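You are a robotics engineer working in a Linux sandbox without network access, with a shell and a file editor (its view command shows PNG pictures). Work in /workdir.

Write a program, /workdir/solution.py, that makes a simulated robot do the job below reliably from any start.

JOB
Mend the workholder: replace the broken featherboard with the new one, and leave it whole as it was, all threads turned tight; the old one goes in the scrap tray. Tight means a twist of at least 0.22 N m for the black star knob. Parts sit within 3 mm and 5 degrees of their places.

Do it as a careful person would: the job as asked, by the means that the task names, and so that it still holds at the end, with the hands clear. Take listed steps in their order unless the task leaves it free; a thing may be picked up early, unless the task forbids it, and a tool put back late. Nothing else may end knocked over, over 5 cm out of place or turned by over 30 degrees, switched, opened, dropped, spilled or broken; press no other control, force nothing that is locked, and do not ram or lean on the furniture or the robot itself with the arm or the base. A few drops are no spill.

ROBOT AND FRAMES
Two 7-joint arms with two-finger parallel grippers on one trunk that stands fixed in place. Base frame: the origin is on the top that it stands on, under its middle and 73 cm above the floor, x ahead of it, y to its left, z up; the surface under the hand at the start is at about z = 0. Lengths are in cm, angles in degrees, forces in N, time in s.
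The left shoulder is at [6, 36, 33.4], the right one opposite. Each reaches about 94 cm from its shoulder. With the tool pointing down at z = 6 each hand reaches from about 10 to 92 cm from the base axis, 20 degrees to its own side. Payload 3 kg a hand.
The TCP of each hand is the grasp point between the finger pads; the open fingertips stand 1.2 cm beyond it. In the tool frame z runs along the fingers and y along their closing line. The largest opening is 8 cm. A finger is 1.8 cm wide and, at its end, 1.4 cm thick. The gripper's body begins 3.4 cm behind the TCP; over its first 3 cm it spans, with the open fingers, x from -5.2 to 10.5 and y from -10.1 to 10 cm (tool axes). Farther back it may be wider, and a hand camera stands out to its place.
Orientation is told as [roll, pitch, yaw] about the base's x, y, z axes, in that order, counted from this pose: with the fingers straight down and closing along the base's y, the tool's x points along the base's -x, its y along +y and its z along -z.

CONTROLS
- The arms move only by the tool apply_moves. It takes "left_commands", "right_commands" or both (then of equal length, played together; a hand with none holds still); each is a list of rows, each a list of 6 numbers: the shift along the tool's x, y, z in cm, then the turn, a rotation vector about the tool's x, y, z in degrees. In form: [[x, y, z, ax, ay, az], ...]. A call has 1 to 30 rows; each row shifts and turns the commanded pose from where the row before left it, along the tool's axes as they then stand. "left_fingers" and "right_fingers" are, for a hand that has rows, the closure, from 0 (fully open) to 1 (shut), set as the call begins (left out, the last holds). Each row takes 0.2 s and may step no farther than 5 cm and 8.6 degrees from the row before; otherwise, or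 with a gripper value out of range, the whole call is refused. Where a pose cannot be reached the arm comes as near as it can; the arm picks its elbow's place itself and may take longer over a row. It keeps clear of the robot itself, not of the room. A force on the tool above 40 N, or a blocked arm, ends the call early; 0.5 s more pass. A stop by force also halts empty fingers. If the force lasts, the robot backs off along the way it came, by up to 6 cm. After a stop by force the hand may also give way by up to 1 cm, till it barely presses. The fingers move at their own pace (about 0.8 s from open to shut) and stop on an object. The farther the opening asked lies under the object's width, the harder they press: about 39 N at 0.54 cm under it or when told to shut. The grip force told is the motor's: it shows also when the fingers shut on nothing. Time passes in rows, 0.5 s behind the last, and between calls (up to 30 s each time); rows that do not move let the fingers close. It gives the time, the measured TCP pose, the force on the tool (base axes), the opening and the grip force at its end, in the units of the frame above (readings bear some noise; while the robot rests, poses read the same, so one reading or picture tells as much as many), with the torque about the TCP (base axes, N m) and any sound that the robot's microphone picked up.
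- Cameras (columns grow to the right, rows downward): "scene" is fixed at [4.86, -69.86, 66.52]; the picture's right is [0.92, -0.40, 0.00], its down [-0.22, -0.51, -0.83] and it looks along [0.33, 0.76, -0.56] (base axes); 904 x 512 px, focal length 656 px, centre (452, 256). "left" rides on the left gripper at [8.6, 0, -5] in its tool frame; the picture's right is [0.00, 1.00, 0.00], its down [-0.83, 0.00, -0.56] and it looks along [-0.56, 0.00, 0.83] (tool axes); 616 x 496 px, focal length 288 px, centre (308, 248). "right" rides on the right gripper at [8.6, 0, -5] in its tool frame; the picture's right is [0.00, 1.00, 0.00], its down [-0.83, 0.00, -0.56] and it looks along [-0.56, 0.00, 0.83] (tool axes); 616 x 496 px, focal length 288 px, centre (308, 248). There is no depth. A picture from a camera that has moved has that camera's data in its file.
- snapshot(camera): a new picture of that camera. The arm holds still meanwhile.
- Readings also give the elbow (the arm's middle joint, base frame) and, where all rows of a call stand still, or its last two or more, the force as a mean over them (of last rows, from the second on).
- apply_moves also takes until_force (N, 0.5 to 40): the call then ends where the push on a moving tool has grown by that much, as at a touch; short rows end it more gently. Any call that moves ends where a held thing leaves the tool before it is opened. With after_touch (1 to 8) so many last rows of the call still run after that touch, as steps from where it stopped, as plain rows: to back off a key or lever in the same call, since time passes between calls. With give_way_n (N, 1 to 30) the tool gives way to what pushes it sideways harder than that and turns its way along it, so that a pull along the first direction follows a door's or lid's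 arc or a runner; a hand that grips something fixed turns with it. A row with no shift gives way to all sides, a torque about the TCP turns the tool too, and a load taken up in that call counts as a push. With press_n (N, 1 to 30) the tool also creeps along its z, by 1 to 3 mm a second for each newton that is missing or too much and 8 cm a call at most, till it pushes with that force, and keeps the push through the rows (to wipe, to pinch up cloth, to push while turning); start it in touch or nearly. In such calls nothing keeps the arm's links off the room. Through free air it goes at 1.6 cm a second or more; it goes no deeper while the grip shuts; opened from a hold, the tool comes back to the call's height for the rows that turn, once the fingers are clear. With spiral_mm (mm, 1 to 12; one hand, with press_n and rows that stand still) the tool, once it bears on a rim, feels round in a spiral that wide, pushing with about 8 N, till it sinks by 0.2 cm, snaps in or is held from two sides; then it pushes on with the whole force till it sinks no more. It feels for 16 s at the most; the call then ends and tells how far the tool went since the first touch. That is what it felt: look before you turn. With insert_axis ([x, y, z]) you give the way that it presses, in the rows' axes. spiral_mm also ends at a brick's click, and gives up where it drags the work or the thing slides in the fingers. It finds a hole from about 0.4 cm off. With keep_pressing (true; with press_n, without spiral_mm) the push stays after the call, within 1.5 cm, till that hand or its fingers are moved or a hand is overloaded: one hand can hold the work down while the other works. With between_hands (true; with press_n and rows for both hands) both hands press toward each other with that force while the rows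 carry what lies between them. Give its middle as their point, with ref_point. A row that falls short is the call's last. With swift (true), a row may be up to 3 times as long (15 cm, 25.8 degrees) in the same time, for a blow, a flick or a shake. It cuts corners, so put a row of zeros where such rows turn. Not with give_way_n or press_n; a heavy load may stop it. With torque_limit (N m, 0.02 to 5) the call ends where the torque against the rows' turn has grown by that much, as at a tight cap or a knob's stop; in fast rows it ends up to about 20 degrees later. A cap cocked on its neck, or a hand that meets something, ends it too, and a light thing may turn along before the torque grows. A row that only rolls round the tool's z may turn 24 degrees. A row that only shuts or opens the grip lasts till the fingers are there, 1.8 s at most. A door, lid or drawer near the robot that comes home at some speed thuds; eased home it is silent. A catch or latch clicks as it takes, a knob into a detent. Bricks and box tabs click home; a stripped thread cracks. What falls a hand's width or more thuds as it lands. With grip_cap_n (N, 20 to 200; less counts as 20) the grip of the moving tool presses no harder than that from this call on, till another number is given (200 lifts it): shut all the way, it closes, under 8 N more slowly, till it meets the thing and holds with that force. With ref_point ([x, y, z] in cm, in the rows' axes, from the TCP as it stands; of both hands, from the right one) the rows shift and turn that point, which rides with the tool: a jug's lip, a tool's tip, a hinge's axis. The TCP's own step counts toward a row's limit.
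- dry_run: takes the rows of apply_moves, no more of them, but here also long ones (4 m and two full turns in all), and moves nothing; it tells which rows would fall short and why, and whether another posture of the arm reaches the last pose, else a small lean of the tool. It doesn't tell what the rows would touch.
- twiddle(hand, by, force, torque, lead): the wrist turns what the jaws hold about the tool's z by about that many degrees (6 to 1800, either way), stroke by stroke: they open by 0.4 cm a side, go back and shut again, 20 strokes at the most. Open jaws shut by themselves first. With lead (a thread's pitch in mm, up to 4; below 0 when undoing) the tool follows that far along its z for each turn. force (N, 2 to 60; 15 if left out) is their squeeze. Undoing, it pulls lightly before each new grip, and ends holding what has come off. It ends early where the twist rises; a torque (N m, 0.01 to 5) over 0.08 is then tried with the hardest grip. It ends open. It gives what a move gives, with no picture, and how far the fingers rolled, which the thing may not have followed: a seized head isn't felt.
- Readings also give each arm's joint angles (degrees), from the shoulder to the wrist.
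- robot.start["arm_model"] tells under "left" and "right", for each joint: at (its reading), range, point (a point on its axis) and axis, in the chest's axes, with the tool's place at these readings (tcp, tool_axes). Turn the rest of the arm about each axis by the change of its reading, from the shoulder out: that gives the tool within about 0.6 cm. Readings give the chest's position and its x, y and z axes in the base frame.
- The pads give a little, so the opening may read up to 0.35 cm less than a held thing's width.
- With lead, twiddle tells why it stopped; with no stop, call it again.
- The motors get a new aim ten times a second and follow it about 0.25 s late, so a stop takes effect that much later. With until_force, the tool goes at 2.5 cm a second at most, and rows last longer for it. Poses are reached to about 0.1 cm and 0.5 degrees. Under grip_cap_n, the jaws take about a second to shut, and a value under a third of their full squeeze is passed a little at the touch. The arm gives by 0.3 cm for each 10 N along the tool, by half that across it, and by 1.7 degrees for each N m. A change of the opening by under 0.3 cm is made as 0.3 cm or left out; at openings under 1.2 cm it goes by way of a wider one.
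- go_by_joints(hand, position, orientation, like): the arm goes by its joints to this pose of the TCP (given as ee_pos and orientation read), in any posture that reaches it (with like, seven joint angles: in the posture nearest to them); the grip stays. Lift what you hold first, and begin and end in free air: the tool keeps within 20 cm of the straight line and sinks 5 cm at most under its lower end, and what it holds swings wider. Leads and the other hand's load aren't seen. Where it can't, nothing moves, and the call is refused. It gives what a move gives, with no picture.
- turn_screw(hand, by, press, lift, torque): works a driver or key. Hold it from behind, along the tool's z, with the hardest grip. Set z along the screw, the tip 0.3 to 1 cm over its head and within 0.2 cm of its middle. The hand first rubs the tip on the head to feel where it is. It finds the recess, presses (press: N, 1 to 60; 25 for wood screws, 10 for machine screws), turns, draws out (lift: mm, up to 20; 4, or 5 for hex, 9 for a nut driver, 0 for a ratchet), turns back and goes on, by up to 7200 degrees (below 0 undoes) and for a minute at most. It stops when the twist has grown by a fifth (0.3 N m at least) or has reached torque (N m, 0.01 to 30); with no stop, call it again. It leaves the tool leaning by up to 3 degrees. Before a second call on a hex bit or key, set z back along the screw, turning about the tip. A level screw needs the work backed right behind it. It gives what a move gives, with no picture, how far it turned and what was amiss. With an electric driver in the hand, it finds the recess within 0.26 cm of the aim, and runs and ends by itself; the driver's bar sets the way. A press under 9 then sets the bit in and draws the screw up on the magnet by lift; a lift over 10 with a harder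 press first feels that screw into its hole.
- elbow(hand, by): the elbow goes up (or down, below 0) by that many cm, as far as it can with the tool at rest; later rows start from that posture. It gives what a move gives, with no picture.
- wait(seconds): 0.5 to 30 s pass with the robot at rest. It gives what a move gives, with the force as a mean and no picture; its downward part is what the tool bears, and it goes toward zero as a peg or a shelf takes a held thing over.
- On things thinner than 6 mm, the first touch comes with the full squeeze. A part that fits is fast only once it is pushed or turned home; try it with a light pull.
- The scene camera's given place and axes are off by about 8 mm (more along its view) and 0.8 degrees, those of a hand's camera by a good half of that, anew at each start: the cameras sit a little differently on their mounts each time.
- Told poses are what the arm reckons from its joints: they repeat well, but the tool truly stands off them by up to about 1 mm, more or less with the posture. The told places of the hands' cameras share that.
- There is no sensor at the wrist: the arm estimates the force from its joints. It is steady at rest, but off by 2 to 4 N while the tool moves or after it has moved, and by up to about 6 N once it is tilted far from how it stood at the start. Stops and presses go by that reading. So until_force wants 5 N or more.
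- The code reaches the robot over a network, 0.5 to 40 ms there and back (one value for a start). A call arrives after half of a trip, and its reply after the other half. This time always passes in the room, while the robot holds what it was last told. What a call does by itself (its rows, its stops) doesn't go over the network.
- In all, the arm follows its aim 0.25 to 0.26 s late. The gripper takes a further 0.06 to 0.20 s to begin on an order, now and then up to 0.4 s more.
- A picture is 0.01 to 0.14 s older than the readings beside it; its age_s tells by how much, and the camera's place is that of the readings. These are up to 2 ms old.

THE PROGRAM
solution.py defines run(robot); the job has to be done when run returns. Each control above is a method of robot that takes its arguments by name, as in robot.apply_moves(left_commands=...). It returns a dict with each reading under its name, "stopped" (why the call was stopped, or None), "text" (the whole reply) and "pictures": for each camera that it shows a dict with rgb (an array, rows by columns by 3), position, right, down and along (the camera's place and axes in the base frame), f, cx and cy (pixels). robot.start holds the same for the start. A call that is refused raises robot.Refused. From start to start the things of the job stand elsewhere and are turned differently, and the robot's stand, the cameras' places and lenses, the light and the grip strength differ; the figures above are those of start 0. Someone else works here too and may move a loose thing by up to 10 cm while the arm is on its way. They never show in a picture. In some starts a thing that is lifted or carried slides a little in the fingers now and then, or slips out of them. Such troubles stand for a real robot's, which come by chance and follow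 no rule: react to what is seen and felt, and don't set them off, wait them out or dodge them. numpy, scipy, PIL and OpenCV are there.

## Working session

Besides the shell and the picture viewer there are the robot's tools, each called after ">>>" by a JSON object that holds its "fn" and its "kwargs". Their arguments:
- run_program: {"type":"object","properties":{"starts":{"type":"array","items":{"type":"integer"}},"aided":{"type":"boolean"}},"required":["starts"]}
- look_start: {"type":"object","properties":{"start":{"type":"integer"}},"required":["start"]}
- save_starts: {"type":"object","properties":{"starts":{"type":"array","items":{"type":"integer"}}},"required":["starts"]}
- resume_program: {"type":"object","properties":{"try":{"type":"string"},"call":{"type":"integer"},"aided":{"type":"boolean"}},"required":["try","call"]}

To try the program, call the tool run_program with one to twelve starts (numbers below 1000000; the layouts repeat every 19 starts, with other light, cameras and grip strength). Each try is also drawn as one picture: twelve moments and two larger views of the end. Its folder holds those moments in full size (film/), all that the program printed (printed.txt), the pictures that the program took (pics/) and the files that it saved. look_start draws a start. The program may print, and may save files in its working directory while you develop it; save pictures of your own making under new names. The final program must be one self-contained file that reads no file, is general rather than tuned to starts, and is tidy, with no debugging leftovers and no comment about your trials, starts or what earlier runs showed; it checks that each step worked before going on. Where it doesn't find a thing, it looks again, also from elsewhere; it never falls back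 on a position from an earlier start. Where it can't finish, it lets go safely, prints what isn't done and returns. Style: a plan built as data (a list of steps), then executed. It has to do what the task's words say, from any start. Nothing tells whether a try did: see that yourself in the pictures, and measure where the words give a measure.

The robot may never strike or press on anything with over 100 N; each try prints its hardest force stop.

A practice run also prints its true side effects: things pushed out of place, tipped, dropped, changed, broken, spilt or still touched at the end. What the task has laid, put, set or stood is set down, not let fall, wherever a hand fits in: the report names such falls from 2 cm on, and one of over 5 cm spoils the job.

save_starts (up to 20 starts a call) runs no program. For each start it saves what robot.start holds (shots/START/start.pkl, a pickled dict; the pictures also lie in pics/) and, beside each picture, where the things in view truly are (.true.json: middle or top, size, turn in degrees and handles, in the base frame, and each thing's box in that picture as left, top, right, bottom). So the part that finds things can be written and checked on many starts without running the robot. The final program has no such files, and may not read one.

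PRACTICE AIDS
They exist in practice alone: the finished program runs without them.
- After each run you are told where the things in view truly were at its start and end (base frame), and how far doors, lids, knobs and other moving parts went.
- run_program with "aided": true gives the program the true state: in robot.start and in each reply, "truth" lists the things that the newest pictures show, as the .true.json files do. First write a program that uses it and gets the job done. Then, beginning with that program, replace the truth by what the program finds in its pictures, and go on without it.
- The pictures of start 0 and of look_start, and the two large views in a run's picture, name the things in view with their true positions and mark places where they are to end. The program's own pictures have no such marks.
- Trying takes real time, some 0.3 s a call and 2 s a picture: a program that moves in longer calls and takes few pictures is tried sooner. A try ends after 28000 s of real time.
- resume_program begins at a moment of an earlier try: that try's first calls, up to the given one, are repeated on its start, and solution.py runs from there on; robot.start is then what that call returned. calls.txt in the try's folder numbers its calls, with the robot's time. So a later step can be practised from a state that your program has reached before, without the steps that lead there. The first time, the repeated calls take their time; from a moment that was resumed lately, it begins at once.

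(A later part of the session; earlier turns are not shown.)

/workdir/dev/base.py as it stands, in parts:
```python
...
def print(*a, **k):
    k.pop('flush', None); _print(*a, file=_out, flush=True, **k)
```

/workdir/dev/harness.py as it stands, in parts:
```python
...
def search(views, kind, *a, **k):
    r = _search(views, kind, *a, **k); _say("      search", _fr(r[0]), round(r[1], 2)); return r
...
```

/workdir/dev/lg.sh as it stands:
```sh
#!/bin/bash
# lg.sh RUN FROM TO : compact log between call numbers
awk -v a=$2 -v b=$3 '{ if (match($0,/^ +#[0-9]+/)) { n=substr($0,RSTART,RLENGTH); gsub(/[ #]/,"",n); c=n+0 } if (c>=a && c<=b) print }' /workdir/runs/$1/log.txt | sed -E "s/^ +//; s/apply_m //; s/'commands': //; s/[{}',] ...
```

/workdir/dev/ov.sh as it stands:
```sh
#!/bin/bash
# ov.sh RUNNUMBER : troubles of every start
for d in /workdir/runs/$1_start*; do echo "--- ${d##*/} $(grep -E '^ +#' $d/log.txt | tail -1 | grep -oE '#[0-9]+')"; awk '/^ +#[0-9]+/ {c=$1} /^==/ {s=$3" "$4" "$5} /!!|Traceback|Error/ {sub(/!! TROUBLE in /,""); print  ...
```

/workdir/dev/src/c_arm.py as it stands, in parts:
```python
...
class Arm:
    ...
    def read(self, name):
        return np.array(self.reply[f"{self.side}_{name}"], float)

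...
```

>>> {"fn": "run_program", "kwargs": {"starts": [1,2,4,7,12,13], "aided": true}}

```text
start 1: the program ran to its end; ended at 705 s after 305 calls; force stops 1, the hardest at 46 N; side effects: none; picture: runs/016_start1/film.png
truly, at the start (base frame, cm): new featherboard middle [31.0, -30.3, 0.7], turned -103.0 degrees; walnut spacer middle [35.5, 0.5, 4.2], turned -90.0 degrees; orange featherboard middle [35.5, -2.9, 5.9], turned -90.0 degrees; thick brass washer middle [35.5, 4.5, 7.0], turned -90.0 degrees; thick brass washer middle [35.5, -3.5, 7.0], turned -90.0 degrees; black star knob middle [35.5, 4.5, 8.7], turned -90.0 degrees; black star knob middle [35.5, -3.5, 8.7], turned -90.0 degrees; broken featherboard middle [35.5, -2.9, 2.5], turned -90.0 degrees; feather scrap top [25.2, 18.2, 0.4], turned -75.0 degrees; featherboard leaflet middle [55.6, -3.5, 13.3], turned -82.0 degrees; scrap tray middle [25.2, 18.2, 1.5], turned -75.0 degrees
truly, at the end (base frame, cm): new featherboard middle [31.0, -30.3, 0.7], turned -103.0 degrees; walnut spacer middle [41.4, 31.5, 1.0], turned -60.0 degrees; orange featherboard middle [19.3, -7.9, 0.7], turned -90.0 degrees; thick brass washer middle [25.6, 5.5, 0.4], turned -91.0 degrees; thick brass washer middle [43.6, -26.6, 0.4], turned -97.0 degrees; black star knob middle [25.4, -22.3, 1.4], turned -85.0 degrees; black star knob middle [11.4, -12.3, 1.4], turned -86.0 degrees; broken featherboard middle [57.0, 33.1, 0.7], turned 85.0 degrees; feather scrap top [25.0, 20.8, 0.4], turned -69.0 degrees
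Stopped: the broken featherboard is not found. Not done: scrap broken featherboard; fit new featherboard; fit spacer; fit orange featherboard; fit front washer; fit rear washer; screw_on front knob; screw_on rear knob; withdraw

start 2: the program ran to its end; ended at 990 s after 471 calls; force stops 0; side effects: none; picture: runs/016_start2/film.png
truly, at the start (base frame, cm): new featherboard middle [29.2, -1.4, 0.7], turned 121.0 degrees; walnut spacer middle [35.5, 25.5, 4.2], turned -90.0 degrees; orange featherboard middle [35.5, 22.1, 5.9], turned -90.0 degrees; thick brass washer middle [35.5, 29.5, 7.0], turned -90.0 degrees; thick brass washer middle [35.5, 21.5, 7.0], turned -90.0 degrees; black star knob middle [35.5, 29.5, 8.7], turned -90.0 degrees; black star knob middle [35.5, 21.5, 8.7], turned -90.0 degrees; broken featherboard middle [35.5, 22.1, 2.5], turned -90.0 degrees; feather scrap top [36.4, 50.4, 0.4], turned -90.0 degrees; featherboard leaflet middle [57.9, 18.5, 13.3], turned -102.0 degrees; scrap tray middle [36.4, 50.4, 1.5], turned -90.0 degrees
truly, at the end (base frame, cm): new featherboard middle [35.5, 22.0, 2.5], turned -90.0 degrees; walnut spacer middle [35.5, 25.5, 4.2], turned -90.0 degrees; orange featherboard middle [35.5, 22.2, 5.9], turned -90.0 degrees; thick brass washer middle [35.5, 29.6, 7.0], turned -96.0 degrees; thick brass washer middle [35.6, 21.5, 7.0], turned -82.0 degrees; black star knob middle [35.5, 29.5, 8.7], turned -124.0 degrees; black star knob middle [35.5, 21.5, 8.7], turned 54.0 degrees; broken featherboard middle [36.5, 50.4, 1.1], turned 0.0 degrees; feather scrap top [36.4, 50.4, 0.4], turned -90.0 degrees
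The workholder is mended.

start 4: the program ran to its end; ended at 1128 s after 519 calls; force stops 0; side effects: none; picture: runs/016_start4/film.png
truly, at the start (base frame, cm): new featherboard middle [11.6, 14.8, 0.7], turned 51.0 degrees; walnut spacer middle [25.5, 3.5, 4.2], turned -135.0 degrees; orange featherboard middle [23.0, 1.1, 5.9], turned -135.0 degrees; thick brass washer middle [28.3, 6.4, 7.0], turned -135.0 degrees; thick brass washer middle [22.6, 0.7, 7.0], turned -135.0 degrees; black star knob middle [28.3, 6.4, 8.7], turned -135.0 degrees; black star knob middle [22.6, 0.7, 8.7], turned -135.0 degrees; broken featherboard middle [23.0, 1.1, 2.5], turned -135.0 degrees; feather scrap top [42.4, 27.6, 0.4], turned -165.0 degrees; featherboard leaflet middle [44.9, -12.9, 13.3], turned -135.0 degrees; scrap tray middle [42.4, 27.6, 1.5], turned -165.0 degrees
truly, at the end (base frame, cm): new featherboard middle [23.0, 1.1, 2.5], turned -135.0 degrees; walnut spacer middle [25.4, 3.6, 4.2], turned -135.0 degrees; orange featherboard middle [23.1, 1.1, 5.9], turned -135.0 degrees; thick brass washer middle [28.3, 6.4, 7.0], turned -129.0 degrees; thick brass washer middle [22.6, 0.8, 7.0], turned -143.0 degrees; black star knob middle [28.3, 6.4, 8.7], turned -57.0 degrees; black star knob middle [22.6, 0.7, 8.7], turned 8.0 degrees; broken featherboard middle [42.1, 27.8, 1.1], turned 106.0 degrees; feather scrap top [42.4, 27.6, 0.4], turned -165.0 degrees
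The workholder is mended.

start 7: the program ran to its end; ended at 929 s after 454 calls; force stops 6, the hardest at 45 N; side effects: none; picture: runs/016_start7/film.png
truly, at the start (base frame, cm): new featherboard middle [20.7, 11.5, 0.7], turned 50.0 degrees; walnut spacer middle [35.5, 40.5, 4.2], turned -90.0 degrees; orange featherboard middle [35.5, 37.1, 5.9], turned -90.0 degrees; thick brass washer middle [35.5, 44.5, 7.0], turned -90.0 degrees; thick brass washer middle [35.5, 36.5, 7.0], turned -90.0 degrees; black star knob middle [35.5, 44.5, 8.7], turned -90.0 degrees; black star knob middle [35.5, 36.5, 8.7], turned -90.0 degrees; broken featherboard middle [35.5, 37.1, 2.5], turned -90.0 degrees; featherboard leaflet middle [59.2, 44.4, 13.3], turned -91.0 degrees; scrap tray middle [21.7, 65.9, 1.5], turned -56.0 degrees
truly, at the end (base frame, cm): new featherboard middle [35.4, 37.1, 2.5], turned -90.0 degrees; walnut spacer middle [35.4, 40.4, 4.2], turned -90.0 degrees; orange featherboard middle [35.6, 37.0, 5.9], turned -90.0 degrees; thick brass washer middle [35.5, 44.6, 7.0], turned -52.0 degrees; thick brass washer middle [35.5, 36.5, 7.0], turned -75.0 degrees; black star knob middle [35.5, 44.5, 8.7], turned 166.0 degrees; black star knob middle [35.5, 36.5, 8.7], turned 115.0 degrees; broken featherboard middle [21.6, 66.3, 1.1], turned -146.0 degrees; feather scrap top [21.7, 65.9, 0.4], turned -56.0 degrees
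The workholder is mended.

start 12: the program ran to its end; ended at 976 s after 477 calls; force stops 0; side effects: none; picture: runs/016_start12/film.png
truly, at the start (base frame, cm): new featherboard middle [26.6, -11.0, 0.7], turned 81.0 degrees; walnut spacer middle [40.5, -4.5, 4.2], turned -90.0 degrees; orange featherboard middle [40.5, -7.9, 5.9], turned -90.0 degrees; thick brass washer middle [40.5, -0.5, 7.0], turned -90.0 degrees; thick brass washer middle [40.5, -8.5, 7.0], turned -90.0 degrees; black star knob middle [40.5, -0.5, 8.7], turned -90.0 degrees; black star knob middle [40.5, -8.5, 8.7], turned -90.0 degrees; broken featherboard middle [40.5, -7.9, 2.5], turned -90.0 degrees; feather scrap top [37.1, 18.2, 0.4], turned -88.0 degrees; featherboard leaflet middle [65.7, -19.2, 13.3], turned -87.0 degrees; scrap tray middle [37.1, 18.2, 1.5], turned -88.0 degrees
truly, at the end (base frame, cm): new featherboard middle [40.5, -8.0, 2.5], turned -90.0 degrees; walnut spacer middle [40.6, -4.5, 4.2], turned -90.0 degrees; orange featherboard middle [40.6, -8.0, 5.9], turned -90.0 degrees; thick brass washer middle [40.5, -0.5, 7.0], turned -109.0 degrees; thick brass washer middle [40.5, -8.6, 7.0], turned -90.0 degrees; black star knob middle [40.5, -0.5, 8.7], turned -128.0 degrees; black star knob middle [40.5, -8.5, 8.7], turned -121.0 degrees; broken featherboard middle [37.0, 17.9, 1.1], turned -179.0 degrees; feather scrap top [37.1, 18.2, 0.4], turned -88.0 degrees
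The workholder is mended.

start 13: the program ran to its end; ended at 982 s after 467 calls; force stops 0; side effects: none; picture: runs/016_start13/film.png
truly, at the start (base frame, cm): new featherboard middle [20.2, 20.1, 0.7], turned 46.0 degrees; walnut spacer middle [40.5, 45.5, 4.2], turned -90.0 degrees; orange featherboard middle [40.5, 42.1, 5.9], turned -90.0 degrees; thick brass washer middle [40.5, 49.5, 7.0], turned -90.0 degrees; thick brass washer middle [40.5, 41.5, 7.0], turned -90.0 degrees; black star knob middle [40.5, 49.5, 8.7], turned -90.0 degrees; black star knob middle [40.5, 41.5, 8.7], turned -90.0 degrees; broken featherboard middle [40.5, 42.1, 2.5], turned -90.0 degrees; feather scrap top [28.7, 73.4, 0.4], turned -78.0 degrees; featherboard leaflet middle [60.0, 40.4, 13.3], turned -95.0 degrees
truly, at the end (base frame, cm): new featherboard middle [40.5, 42.0, 2.5], turned -89.0 degrees; walnut spacer middle [40.5, 45.5, 4.2], turned 90.0 degrees; orange featherboard middle [40.5, 42.1, 5.9], turned -90.0 degrees; thick brass washer middle [40.5, 49.5, 7.0], turned -82.0 degrees; thick brass washer middle [40.5, 41.5, 7.0], turned 164.0 degrees; black star knob middle [40.5, 49.5, 8.7], turned -124.0 degrees; black star knob middle [40.5, 41.5, 8.7], turned 51.0 degrees; broken featherboard middle [28.7, 73.4, 1.1], turned 12.0 degrees; feather scrap top [28.7, 73.4, 0.4], turned -78.0 degrees
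The workholder is mended.
```

```bash
cd /workdir; N=12 dev/ov.sh 016; grep -n "STOP.*limit\|STOP.*blocked\|REFUSED" runs/016_*/log.txt | sed -E 's/runs.016_//; s/log.txt:[0-9]+: *//; s/\{.*\} //; s/STOP stopped in//; s/\(the readings.*//' | cut -c1-210
```

```text
--- 016_start1 #305
  #225 [scrap broken fb] sight right scrap tray  : the broken fb left the fingers
  #256 [scrap broken fb] take broken fb tray : no way to take the broken fb to the tray
  #259 [scrap broken fb] look_round broken fb  : the left hand did not arrive
  #265 [scrap broken fb] take broken fb tray : no way to take the broken fb to the tray
  #282 [scrap broken fb] set_down left table  : the left hand did not arrive
  #283 [scrap broken fb] set_down left table  : the left hand did not arrive
  #284 [scrap broken fb] unload left : the broken fb left the fingers
  #304 [scrap broken fb] hunt broken fb : the broken fb is not found
--- 016_start12 #477
  #190 [put_aside spacer call] take spacer table : the spacer left the fingers
  #330 [fit rear washer] take rear washer studs : the rear washer left the fingers
--- 016_start13 #467
  #269 [fit spacer call] take spacer studs : the fingers did not get the spacer
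--- 016_start2 #471
  #261 [fit spacer call] take spacer studs : the spacer left the fingers
--- 016_start4 #518
  #73 [put_aside rear knob] set_down left table  : the rear knob left the fingers
  #182 [put_aside front washer] take front washer table : the front washer left the fingers
  #209 [put_aside front washer] take front washer table : the fingers did not get the front washer
  #297 [fit new fb] !! REFUSED go_by_joints it found no way there; nothing moved
--- 016_start7 #454
start1/#259 go_by_j l t556.6 [29.55, 49.94, 29.87] [-2.0, 0.9, -117.3] F [2.4, 1.4, -1.6] Mz -0.15 w 5.12 q [-31.0, -52.0, 1.0, 167.0, -1.0, 65.0, -147.0] STOP stopped (left hand): the force on the tool passed 
start1/#282 go_by_j l t633.0 [57.23, 38.24, 13.42] [1.0, 45.0, 87.0] F [1.4, -0.9, -0.1] Mz -0.07 w 5.36 q [-28.0, 22.0, 14.0, 124.0, 44.0, 60.0, 41.0] STOP stopped (left hand): the arm was blocked (hand on som
start1/#283 go_by_j l t634.1 [57.6, 38.14, 13.52] [0.7, 45.2, 88.0] F [3.0, 0.3, -1.6] Mz -0.13 w 5.36 q [-28.0, 22.0, 14.0, 124.0, 45.0, 60.0, 42.0] STOP stopped (left hand): the arm was blocked (hand on somet
start4/!! REFUSED go_by_joints it found no way there; nothing moved
start7/#283 apply_m l t570.6 [35.57, 40.46, 6.58] [0.3, 0.1, -90.0] F [-1.6, 1.8, 0.2] Mz -0.16 w 5.37 q [-58.0, 3.0, 43.0, 172.0, -22.0, 6.0, -84.0]  row 7 (left hand): the force on the tool passed its limit a
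start7/#336 apply_m l t662.8 [35.49, 36.41, 10.5] [-0.9, 0.0, 89.9] F [0.2, -1.3, 0.4] Mz -0.16 w 3.72 q [-40.0, -14.0, 51.0, 173.0, 37.0, 18.0, 65.0]  row 5 (left hand): the force on the tool passed its limit 
start7/#402 apply_m l t811.7 [35.41, 44.53, 10.64] [-1.0, -0.1, 90.0] F [0.8, 0.5, 0.4] Mz -0.14 w 3.75 q [-20.0, -9.0, 4.0, 173.0, 3.0, 15.0, 72.0]  row 5 (left hand): the force on the tool passed its limit at
start7/#403 apply_m l t812.7 [35.51, 44.52, 10.5] [-0.3, -0.2, 81.4] F [1.4, -2.2, 2.5] Mz -0.1 w 3.72 q [-19.0, -9.0, 3.0, 173.0, 2.0, 15.0, 64.0]  row 3 (left hand): the force on the tool passed its limit at 
start7/#432 apply_m l t867.8 [35.5, 44.4, 9.83] [0.0, 0.2, 94.1] F [-0.4, 2.5, 1.1] Mz -0.15 w 3.72 q [-21.0, -7.0, 6.0, 172.0, 4.0, 14.0, 75.0]  row 1 (left hand): the force on the tool passed its limit at 40 
start7/#444 apply_m l t902.0 [35.5, 44.58, 9.78] [0.1, 0.0, 94.2] F [-0.8, 0.2, 2.3] Mz -0.05 w 3.72 q [-21.0, -6.0, 6.0, 172.0, 3.0, 14.0, 76.0]  row 1 (left hand): the force on the tool passed its limit at 40
```

```bash
cd /workdir; W=190 dev/lg.sh 016_start1 220 286 | grep -v "^search\|^#.*snap" | sed -E 's/ F \[[^]]*\]//; s/position: \[[^]]*\] //; s/like: \[[^]]*\] //; s/ t[0-9.]+ / /'
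```

```text
#220 go_by_j r [35.64 0.46 13.47] [0 0 89.8] w 7.1 
#221 r 6 [35.64 0.5 5.25] [0 -0.1 89.8] w 7.1 
#222 r 4 uf: 9 [35.62 0.51 3.96] [0 -0.1 89.8] w 7.1 
#223 r 1 fingers: 1 [35.59 0.52 3.96] [0 -0.1 89.9] w 5.3 
#224 r 20 uf: 25 [35.62 0.44 13.59] [0 -0.1 89.9] w 5.3 
#225 go_by_j r [35.25 0.81 14.73] [-0.3 -0.4 82] w 0.58 STOP stopped (right hand): the held thing left the tool
!! TROUBLE in sight right scrap tray  : the broken fb left the fingers
#226 go_by_j r [41.55 -28.86 56] [0 22.1 11.3] w 0 
#227 go_by_j l [39.58 -4.15 23.97] [0 -0.1 161.9] w 5.12 
T broken fb 26.5 -0.8 1.8 -98 167
#229 go_by_j l [35.52 2.38 24.01] [0 -0.1 -98] w 5.12 
#231 go_by_j l [29.81 -2.76 24.04] [0.2 -0.1 1.9] w 5.12 
> look_round broken fb  (True False ([26.74 2.65 2.68] -97.8 167.5))
> hunt broken fb ([26.74 2.65 2.68] -97.8 167.5)
> route broken fb tray ((right 11.6 ([-4.53 0 -0.21] 180 150.0)) ([27.7 33.51 13.44] 130.9 98.1))
#233 r 1 fingers: 0.11 [41.55 -28.88 56.01] [0 22.2 11.4] w 7.15 
#234 go_by_j l [40.36 24.47 56.01] [-0.1 21.9 -18.8] w 5.12 
#235 go_by_j r [27.01 8.27 13.51] [-13.6 26.1 75.3] w 7.15 
#236 r 6 [27.04 8.33 5.27] [-13.5 26.1 75.3] w 7.15 
#237 r 7 uf: 9 [27.3 7.05 3.03] [-13.5 26.1 75.8] w 7.15 
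#238 r 1 fingers: 1 [27.31 7.11 3.08] [-13.5 26.1 75.8] w 5.36 
#239 r 9 [27.29 7.09 13.51] [-13.4 26.1 75.8] w 5.36 
#240 r 3 [27.3 7.11 21.93] [-13.4 26.1 75.8] w 5.36 
#241 go_by_j r [26.64 31.18 21.99] [-20.6 -49.9 150] w 5.36 
#242 r 1 [26.6 31.12 19.92] [-20.6 -49.9 150.5] w 5.36 
T broken fb 28.2 32.2 12 11 98
T scrap tray 25 20.8 1.5 -69 0
> look_in_hand right ([3.85 -0.06 2.45] [0.1 150.4 -0.8] 150.4)
#244 r 1 [26.66 31.07 19.79] [-19.7 -50.3 150.4] w 5.36 
#245 r 2 [26.59 31.05 21.35] [-19.7 -50.3 150.4] w 5.36 
#246 r 6 uf: 9 [26.68 31.11 18.71] [-19.7 -50.3 150.4] w 5.36 
#247 r 10 uf: 6 [26.66 31.11 18.19] [-19.7 -50.3 150.4] w 5.36 STOP r6 touch
#248 r 1 fingers: 0.18 [26.67 31.11 18.18] [-19.7 -50.3 150.4] w 6.56 
#249 r 1 [26.67 31.1 20.18] [-19.6 -50.3 150.3] w 6.56 
#250 go_by_j r [41.57 -28.89 56.02] [-0.1 21.9 11.1] w 6.56 
#251 go_by_j l [37.57 34.29 24] [0.2 0 -154.8] Mz 0 w 5.12 
T broken fb 21.6 41 0.7 -61 180
#253 go_by_j l [35.23 36.19 30.01] [0.1 0 -54.8] w 5.12 
#255 go_by_j l [34.55 28.59 29.96] [0.2 -0.2 45] w 5.12 
> look_round broken fb  (True False ([19.92 44.11 1.44] -61.4 179.4))
> hunt broken fb ([19.92 44.11 1.44] -61.4 179.4)
> route broken fb tray (None None)
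!! TROUBLE in take broken fb tray : no way to take the broken fb to the tray
#257 go_by_j l [29.53 50.2 29.98] [0.2 -0.2 -126.7] w 5.12 
#259 go_by_j l [29.55 49.94 29.87] [-2 0.9 -117.3] w 5.12 STOP stopped (left hand): the force on the tool pa
X [stops so far: 1 the hardest at 46 N]
!! TROUBLE in look_round broken fb  : the left hand did not arrive
#260 go_by_j l [29.5 50.12 30.02] [-0.1 -0.1 -126.8] w 5.12 
#262 go_by_j l [27.06 43.43 38] [-0.2 -0.2 -26.8] w 5.12 
#264 go_by_j l [25.12 46.31 38.02] [-0.1 0 73.4] w 5.12 
> look_round broken fb  (True False ([26.04 28.41 1.8] -157.5 55.4))
> hunt broken fb ([26.04 28.41 1.8] -157.5 55.4)
> route broken fb tray (None None)
!! TROUBLE in take broken fb tray : no way to take the broken fb to the tray
#266 go_by_j l [40.34 24.44 56.01] [-0.1 21.8 -18.5] w 5.12 
#267 go_by_j r [16.97 12.8 37.97] [-0.1 0.3 129.8] w 6.56 
#268 r 5 [16.99 12.73 24.01] [0.2 -0.2 129.6] w 6.56 
#270 go_by_j r [15.55 12.22 24.01] [-0.1 0.2 119.8] w 6.56 
#272 go_by_j r [18.38 14.94 24.01] [-0.2 -0.1 19.9] w 6.56 
> look_round broken fb  (True False ([20.14 44 1.5] -61.5 179.7))
> hunt broken fb ([20.14 44 1.5] -61.5 179.7)
> route broken fb tray ((left 20.2 ([8.45 -0 -0.75] -0 135.0)) ([57.69 31.45 1.4] 89.9 180.0))
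#274 l 1 fingers: 0.11 [40.32 24.49 56.01] [-0.1 21.8 -18.4] Mz 0 w 7.12 
#275 r 5 [18.41 14.92 38.02] [-0.2 -0.1 19.9] w 6.56 
#276 go_by_j r [41.52 -28.93 56.01] [0 21.7 11.2] w 6.56 
#277 go_by_j l [24.92 35.17 13.45] [-0.2 45.2 -61.8] w 7.12 
#278 l 7 [24.98 35.16 3.88] [-0.1 45.3 -61.6] w 7.12 
#279 l 6 uf: 9 [24.16 36.56 2.24] [-0.1 45.2 -61.7] w 7.12 
#280 l 1 fingers: 1 [24.16 36.53 2.19] [-0.1 45 -61.7] w 5.33 
#281 l 10 [24.22 36.59 13.46] [-0.2 45 -61.7] w 5.33 
#282 go_by_j l [57.23 38.24 13.42] [1 45 87] w 5.36 STOP stopped (left hand): the arm was blocked (hand on 
X [the left wrist leant on something up to 49 N hardest press of base trunk or arm so far: 36 N stops so far: 2 the hardest at 46 N]
!! TROUBLE in set_down left table  : the left hand did not arrive
#283 go_by_j l [57.6 38.14 13.52] [0.7 45.2 88] w 5.36 STOP stopped (left hand): the arm was blocked (hand o
X [the left wrist leant on something up to 40 N hardest press of base trunk or arm so far: 37 N stops so far: 3 the hardest at 46 N]
!! TROUBLE in set_down left table  : the left hand did not arrive
#284 l 30 uf: 7 [57.56 38.14 4.78] [0.7 45.3 87.9] w 2.63 STOP r30 the held thing left the tool; the commanded pose is now the measured one
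X [hardest press of base trunk or arm so far: 37 N]
!! TROUBLE in unload left : the broken fb left the fingers
#285 l 1 fingers: 0.52 [57.57 38.15 4.8] [0.7 45.3 87.9] w 3.88 
X [hardest press of base trunk or arm so far: 37 N]
#286 l 4 [57.5 38.13 13.49] [0.7 45.2 87.9] w 3.88 
X [hardest press of base trunk or arm so far: 37 N]
```

View /workdir/runs/016_start1/film.png

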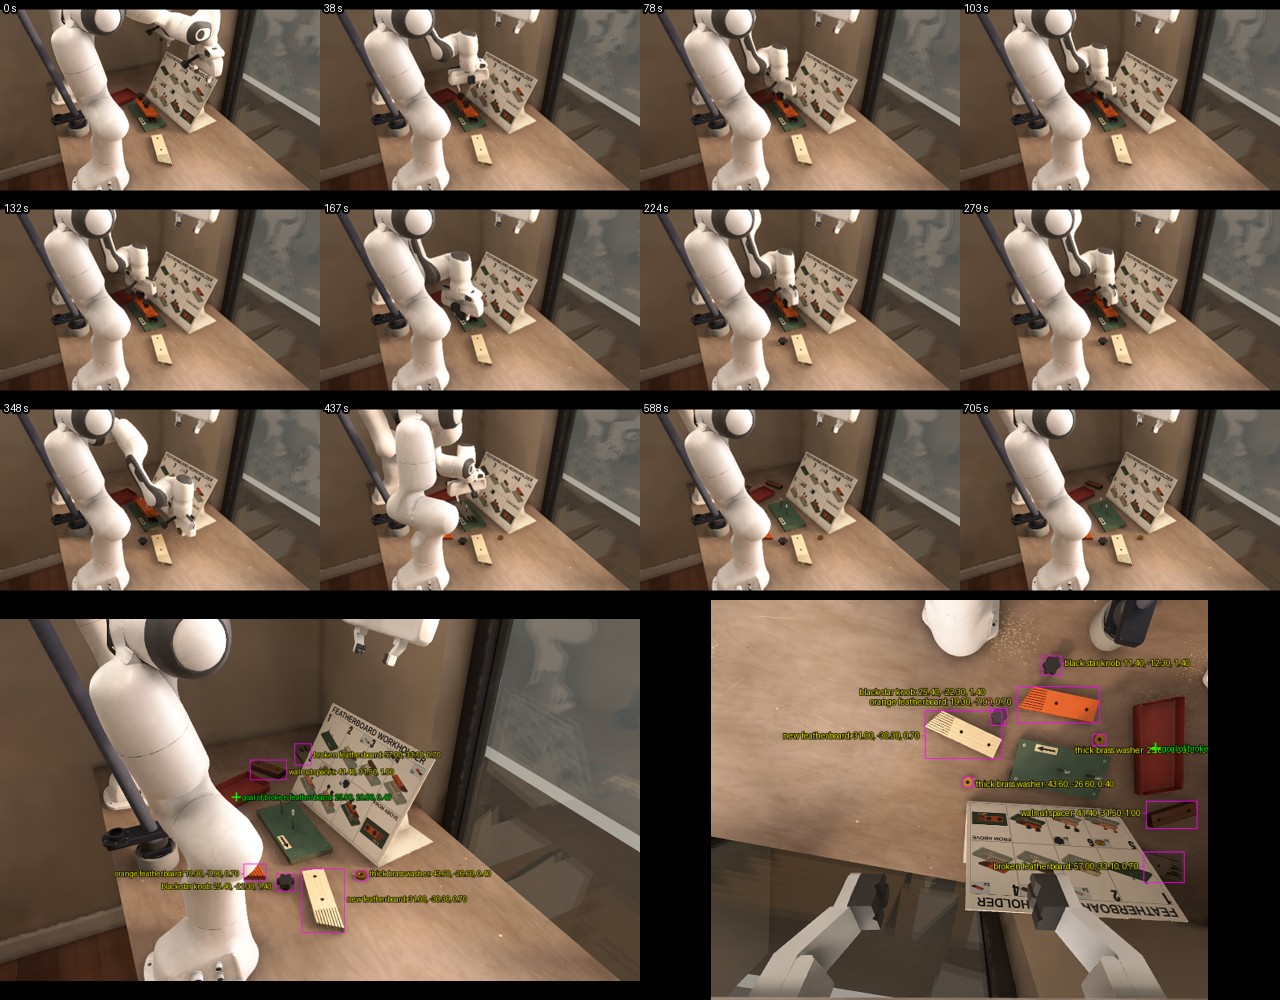

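```bash
cd /workdir; f(){ Q=1 W=200 dev/lg.sh $1 $2 $3 | grep "^#" | grep -v snap | sed -E 's/position: \[[^]]*\] //; s/like: \[[^]]*\] //; s/ t[0-9.]+ / /; s/the force on the tool passed.*/40N/; s/the torque grew.*/torque/'; }; f 016_start7 280 285; f 016_start7 333 341;  f 016_start7 400 406; f 016_start7 429 434; f 016_start2 378 386; grep -h "look_round" -B3 runs/01[0-26]_*/log.txt | grep -A1 search | grep -B1 "> look_round" | grep -v "^--" | paste - - | sed -E 's/np.float64//g; s/np.True_/T/; s/np.False_/F/; s/.*\) (0\.[0-9]+)\s+> look_round (\w+ \w{0,3}).*\((T|F|True|False),.*, ([0-9.]+)\)\) cpu.*/\2 \1 \3 \4;/' | tr '\n' ' '
```

```text
#280 l 4 [35.39 40.39 10.65] [0 0.2 -89.9] F [-0.6 0.4 -0.9] w 5.37 q [-42 -13 43 173 28 18 -117] 
#281 l 3 uf: 8 [35.43 40.46 10.12] [0 0.2 -89.9] F [0.1 0.2 1.6] Mz 0 w 5.37 q [-43 -11 43 173 27 16 -116] 
#282 l 8 uf: 8 [35.45 40.45 8.97] [0 0.2 -89.9] F [0 1.4 1.2] w 5.37 q [-47 -7 45 173 22 12 -113] 
#283 l 7 uf: 14 [35.57 40.46 6.58] [0.3 0.1 -90] F [-1.6 1.8 0.2] w 5.37 q [-58 3 43 172 -22 6 -84] STOP r7 40N
#284 l 1 fingers: 0.18 [35.54 40.44 6.48] [0.3 0.1 -90] F [-1.3 -0.1 2.4] w 6.57 q [-57 3 41 172 -24 6 -82] 
#285 l 3 [35.58 40.49 13.47] [0.2 0.2 -89.9] F [-2.3 1.1 1] w 6.57 q [-32 -20 31 174 24 25 -114] 
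#333 l 1 [35.39 36.45 13.54] [0.1 -0.3 90] F [-0.3 0 -0.1] w 3.72 q [-37 -24 48 173 38 29 64] 
#334 l 3 [35.36 36.37 11.49] [-0.3 -0.1 90] F [-0.2 -0.3 0.1] w 3.72 q [-39 -18 50 173 38 22 65] 
#335 l 3 uf: 8 [35.37 36.5 10.98] [-0.3 -0.1 90] F [0.1 1.8 0.3] w 3.72 q [-40 -16 51 173 37 20 65] 
#336 l 9 uf: 8 [35.49 36.41 10.5] [-0.9 0 89.9] F [0.2 -1.3 0.4] w 3.72 q [-40 -14 51 173 37 18 65] STOP r5 40N
#337 l 29 press_n: 5 [35.58 36.54 10.43] [-0.9 -0.1 -140.1] F [3.9 -7.5 2] w 3.72 q [-4 -10 3 174 -0 16 -141] 
#338 l 5 uf: 8 [35.58 36.54 10.43] [-0.9 -0.2 -140.5] F [1.9 -6.2 1.1] w 3.72 q [-24 -11 28 174 16 17 -152] STOP r2 touch
#339 l 1 [35.58 36.54 10.43] [-0.9 -0.2 -140.2] F [5 -6.7 -0.2] w 3.72 q [-28 -11 34 174 20 17 -154] 
#340 l 1 fingers: 0.35 [35.58 36.53 10.42] [-0.9 -0.2 -140.2] F [0.7 0.9 -0.1] w 5.22 q [-28 -11 34 174 19 17 -154] 
#341 l 12 [35.25 36.79 10.32] [0.2 -0.1 100.6] F [-1.1 0.3 0.9] w 5.22 q [-66 -37 85 169 71 39 53] 
#400 l 3 [35.32 44.57 11.53] [-0.4 -0.2 90.1] F [-1.7 0.1 0.1] Mz 0 w 3.72 q [-20 -12 4 173 3 18 72] 
#401 l 3 uf: 8 [35.41 44.5 11.04] [-0.4 -0.2 90.1] F [0 1.4 1.8] w 3.72 q [-20 -10 5 173 3 17 72] 
#402 l 8 uf: 8 [35.41 44.53 10.64] [-1 -0.1 90] F [0.8 0.5 0.4] w 3.75 q [-20 -9 4 173 3 15 72] STOP r5 40N
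#403 l 30 press_n: 5 [35.51 44.52 10.5] [-0.3 -0.2 81.4] F [1.4 -2.2 2.5] w 3.72 q [-19 -9 3 173 2 15 64] STOP r3 40N
#404 l 5 uf: 8 [35.51 44.52 10.5] [-0.3 -0.2 81.4] F [0.3 -1.1 2.1] w 3.72 q [-19 -9 3 173 2 15 64] STOP r3 touch
#405 l 1 [35.51 44.52 10.5] [-0.3 -0.2 81.4] F [0.7 -1.2 2.6] w 3.72 q [-19 -9 3 173 2 15 64] 
#406 l 1 fingers: 0.35 [35.5 44.53 10.5] [-0.8 0 81.4] F [-0.4 0.6 0.1] w 5.22 q [-18 -9 2 173 3 15 63] 
#429 l 11 torque_limit: 0.6 [35.51 44.49 9.82] [-0.1 0.2 -146.1] F [4.7 2.2 0.8] w 3.72 q [11 -8 -32 172 -17 15 -151] 
#430 l 1 fingers: 0.35 [35.51 44.49 9.81] [-0.1 0.1 -146.2] F [0.3 0.3 1] w 5.22 q [11 -7 -32 172 -17 15 -151] 
#431 l 13 [35.32 44.4 9.8] [0.1 0.2 94.3] F [0.1 0.9 2.1] w 5.22 q [-21 -7 6 173 4 14 75] 
#432 l 1 fingers: 1 [35.5 44.4 9.83] [0 0.2 94.1] F [-0.4 2.5 1.1] w 3.72 q [-21 -7 6 172 4 14 75] STOP r1 40N
#433 l 25 torque_limit: 0.35 [35.56 44.53 9.78] [0 0.2 -146.4] F [5.3 -7.3 0.9] w 3.72 q [12 -7 -33 172 -16 14 -152] 
#434 l 1 fingers: 0.35 [35.57 44.52 9.77] [0 0.2 -146.6] F [-1.8 0.3 0.7] w 5.22 q [12 -7 -33 172 -16 14 -152] 
#378 r 12 [35.44 21.6 10.05] [0 -0.2 -126.6] F [-0.6 1.6 0.1] w 5.18 q [50 36 14 105 -12 41 -163] 
#379 r 1 fingers: 1 [35.51 21.54 10.02] [0 -0.2 -126.8] F [1.2 0 0.6] w 3.77 q [50 36 14 105 -12 41 -162] 
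#380 r 10 torque_limit: 0.6 [35.51 21.53 9.95] [0.1 -0.1 -4.5] F [2.3 -2.1 -0.3] w 3.74 q [90 39 -30 104 27 44 50] 
#381 r 1 fingers: 0.35 [35.44 21.6 9.93] [0.1 -0.1 -4.5] F [0.5 -0.2 -0.7] w 5.14 q [90 40 -30 104 27 44 50] 
#382 r 9 [35.47 21.56 9.93] [-0.1 -0.2 175.9] F [-1.1 0.3 0.1] w 5.14 q [59 35 4 105 -3 40 -111] 
#383 r 1 fingers: 1 [35.43 21.54 9.9] [0 -0.2 175.7] F [-0.1 -1.8 0.9] w 3.74 q [59 35 4 105 -3 40 -111] 
#384 r 8 torque_limit: 0.6 [35.6 21.52 9.84] [0 -0.1 -10.4] F [3.6 -0.4 1.4] w 3.74 q [91 40 -31 104 28 44 56] 
#385 r 1 fingers: 0.35 [35.59 21.52 9.83] [0 -0.1 -10.5] F [-0.5 1.8 0.6] w 5.25 q [91 40 -31 104 28 44 56] 
#386 r 13 [35.37 21.62 9.84] [0 0 -129.6] F [-1.3 0.5 0.8] w 5.25 q [49 36 15 105 -13 41 -159] 
broken fea 0.85 True 0.0; front kno 0.06 True 0.0; rear was 0.17 True 0.0; orange fea 0.94 True 0.0; orange fea 0.93 True 0.0; orange fea 0.94 True 0.0; orange fea 0.94 True 0.0; orange fea 0.94 True 0.0; orange fea 0.94 True 0.0; orange fea 0.93 True 0.0; front kno 0.83 True 0.0; rear was 0.88 True 0.0; spacer  0.87 True 0.0; rear kno 0.8 True 0.0; rear kno 0.77 True 0.0; spacer  0.9 True 0.0; new fea 0.96 True 0.0; rear kno 0.77 True 0.0; new fea 0.93 True 0.0; orange fea 0.95 True 0.0; front was 0.1 True 0.0; front kno 0.81 True 0.0; rear kno 0.81 True 0.0; rear kno 0.78 True 0.0; rear kno 0.76 True 0.0; rear kno 0.77 True 0.0; rear kno 0.74 True 0.0; rear kno 0.79 True 0.0; rear kno 0.77 True 0.0; rear kno 0.75 True 0.0; rear kno 0.8 True 0.0; rear kno 0.77 True 0.0; rear kno 0.77 True 0.0; rear kno 0.78 True 0.0; rear kno 0.77 True 0.0; rear kno 0.78 True 0.0; rear kno 0.78 True 0.0; rear kno 0.75 True 0.0; rear kno 0.79 True 0.0; rear kno 0.79 True 0.0; rear kno 0.78 True 0.0; rear kno 0.75 True 0.0; rear kno 0.79 True 0.0; rear kno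 0.79 True 0.0; rear kno 0.78 True 0.0; rear kno 0.77 True 0.0; rear kno 0.78 True 0.0; rear kno 0.78 True 0.0; rear kno 0.77 True 0.0; rear kno 0.79 True 0.0; rear kno 0.8 True 0.0; rear kno 0.78 True 0.0; rear kno 0.78 True 0.0; rear kno 0.78 True 0.0; rear kno 0.78 True 0.0; rear kno 0.78 True 0.0; rear kno 0.78 True 0.0; rear kno 0.77 True 0.0; rear kno 0.77 True 0.0; rear kno 0.78 True 0.0; rear kno 0.77 True 0.0; rear kno 0.78 True 0.0; rear kno 0.79 True 0.0; rear kno 0.78 True 0.0; rear kno 0.79 True 0.0; rear kno 0.79 True 0.0; rear kno 0.77 True 0.0; rear kno 0.79 True 0.0; rear kno 0.77 True 0.0; rear kno 0.76 True 0.0; orange fea 0.27 True 0.0; front was 0.97 True 0.0; front kno 0.8 True 0.0; rear kno 0.79 True 0.0; new fea 0.1 True 0.0; new fea 0.1 True 0.0; new fea 0.1 True 0.0; new fea 0.1 True 0.0; new fea 0.1 True 0.0; new fea 0.1 True 0.0; new fea 0.1 True 0.0; front kno 0.79 True 0.0; front kno 0.78 True 0.0; rear kno 0.81 True 0.0; broken fea 0.2 True 167.5; broken fea 0.83 True 179.4; broken fea 0.64 True 55.4; broken fea 0.76 True 179.7; broken fea 0.49 False 0.0; broken fea 0.47 False 90.0; spacer  0.93 True 0.0; rear was 0.97 True 0.0; spacer  0.3 True 0.0; spacer  0.94 True 0.0; rear kno 0.69 True 0.0; front was 0.59 True 46.5; front was 0.98 True 0.0; 
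```

```bash
cd /workdir; cat > dev/slips.py <<'EOF'
import glob,re,sys,pickle,numpy as np
for f in sorted(sum([glob.glob(f'/workdir/runs/{p}_start*/log.txt') for p in sys.argv[1:]],[])):
    L=open(f).read().split('\n'); last=None
    for i,l in enumerate(L):
        m=re.search(r' t[\d.]+ (\[.*?\])',l)
        if m: last=eval(m.group(1))
        m=re.search(r'in (\w+).*: the (.*) left the fingers',l)
        if m:
            name=m.group(2); key={'k':'knob','w':'washer'}.get(name.split()[-1][0],name); T=None
            for k in L[i:i+22]:
                t=re.search(r'T (.*?) (-?[\d.]+) (-?[\d.]+) (-?[\d.]+) (\S+) (\S+)$',k)
                if t and key in t.group(1) and T is None: T=[float(x) for x in t.groups()[1:]]
                if '> hunt' in k: break
            print(f.split('/')[3].replace('_start','/'),m.group(1)[:5],key[:6],'z%.0f'%last[2],'->',T and 'd%.0f z%.1f tilt%.0f'%(np.hypot(T[0]-last[0],T[1]-last[1]),T[2],T[4]),end=' | ')
EOF
python3 dev/slips.py 00[0-9] 01[0-6]; echo; dev/lg.sh 016_start4 181 216 | grep -v "^search\|^#.*snap" | sed -E 's/ F \[[^]]*\]//; s/position: \[[^]]*\] //; s/like: \[[^]]*\] //; s/ t[0-9.]+ / /' | grep -v "^#"
```

```text
010/7 set_d knob z6 -> d0 z1.4 tilt0 | 011/0 take broken z8 -> d3 z2.5 tilt0 | 011/1 set_d knob z8 -> d0 z1.4 tilt0 | 011/4 set_d washer z13 -> d7 z0.4 tilt180 | 011/7 set_d knob z4 -> d0 z1.4 tilt0 | 012/1 take washer z9 -> d0 z7.0 tilt0 | 012/12 take spacer z9 -> d0 z4.2 tilt0 | 012/12 take new fe z14 -> d1 z0.7 tilt0 | 012/16 take washer z8 -> d0 z0.4 tilt0 | 012/3 take orange z6 -> d3 z0.7 tilt0 | 016/1 sight broken z15 -> d9 z1.8 tilt167 | 016/1 unloa broken z5 -> d5 z0.7 tilt180 | 016/12 take spacer z11 -> None | 016/12 take washer z8 -> d1 z0.4 tilt0 | 016/2 take spacer z8 -> d0 z1.0 tilt0 | 016/4 set_d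 knob z6 -> d0 z1.4 tilt0 | 016/4 take washer z14 -> d0 z8.3 tilt47 | 
!! TROUBLE in take front washer table : the front washer left the fingers
T thick brass washer 22.7 1 8.3 -154 47
> look_round front washer  (True False ([22.68 0.7 7.95] 22.6 46.5))
> hunt front washer ([22.68 0.7 7.95] 22.6 46.5)
> route front washer table ((left 2.7 ([-0.34 -0.34 1.22] -135 30.0)) ([10.67 -14.12 0.27] 180 0.0))
T thick brass washer 26.3 43.9 12.7 -61 4
> look_in_hand left ([-0.55 0.04 1.16] [-35 -14.8 131.3] 29.9)
> route front washer table ((left 7.4 ([0.44 -0.44 1.48] -45 30.0)) None)
T thick brass washer 26.1 43.8 0.4 -61 0
> sight left front washer  (True ([26.14 43.8 0.27] 120 0.0))
!! TROUBLE in take front washer table : the fingers did not get the front washer
T thick brass washer 25.9 42.5 0.4 -84 0
```

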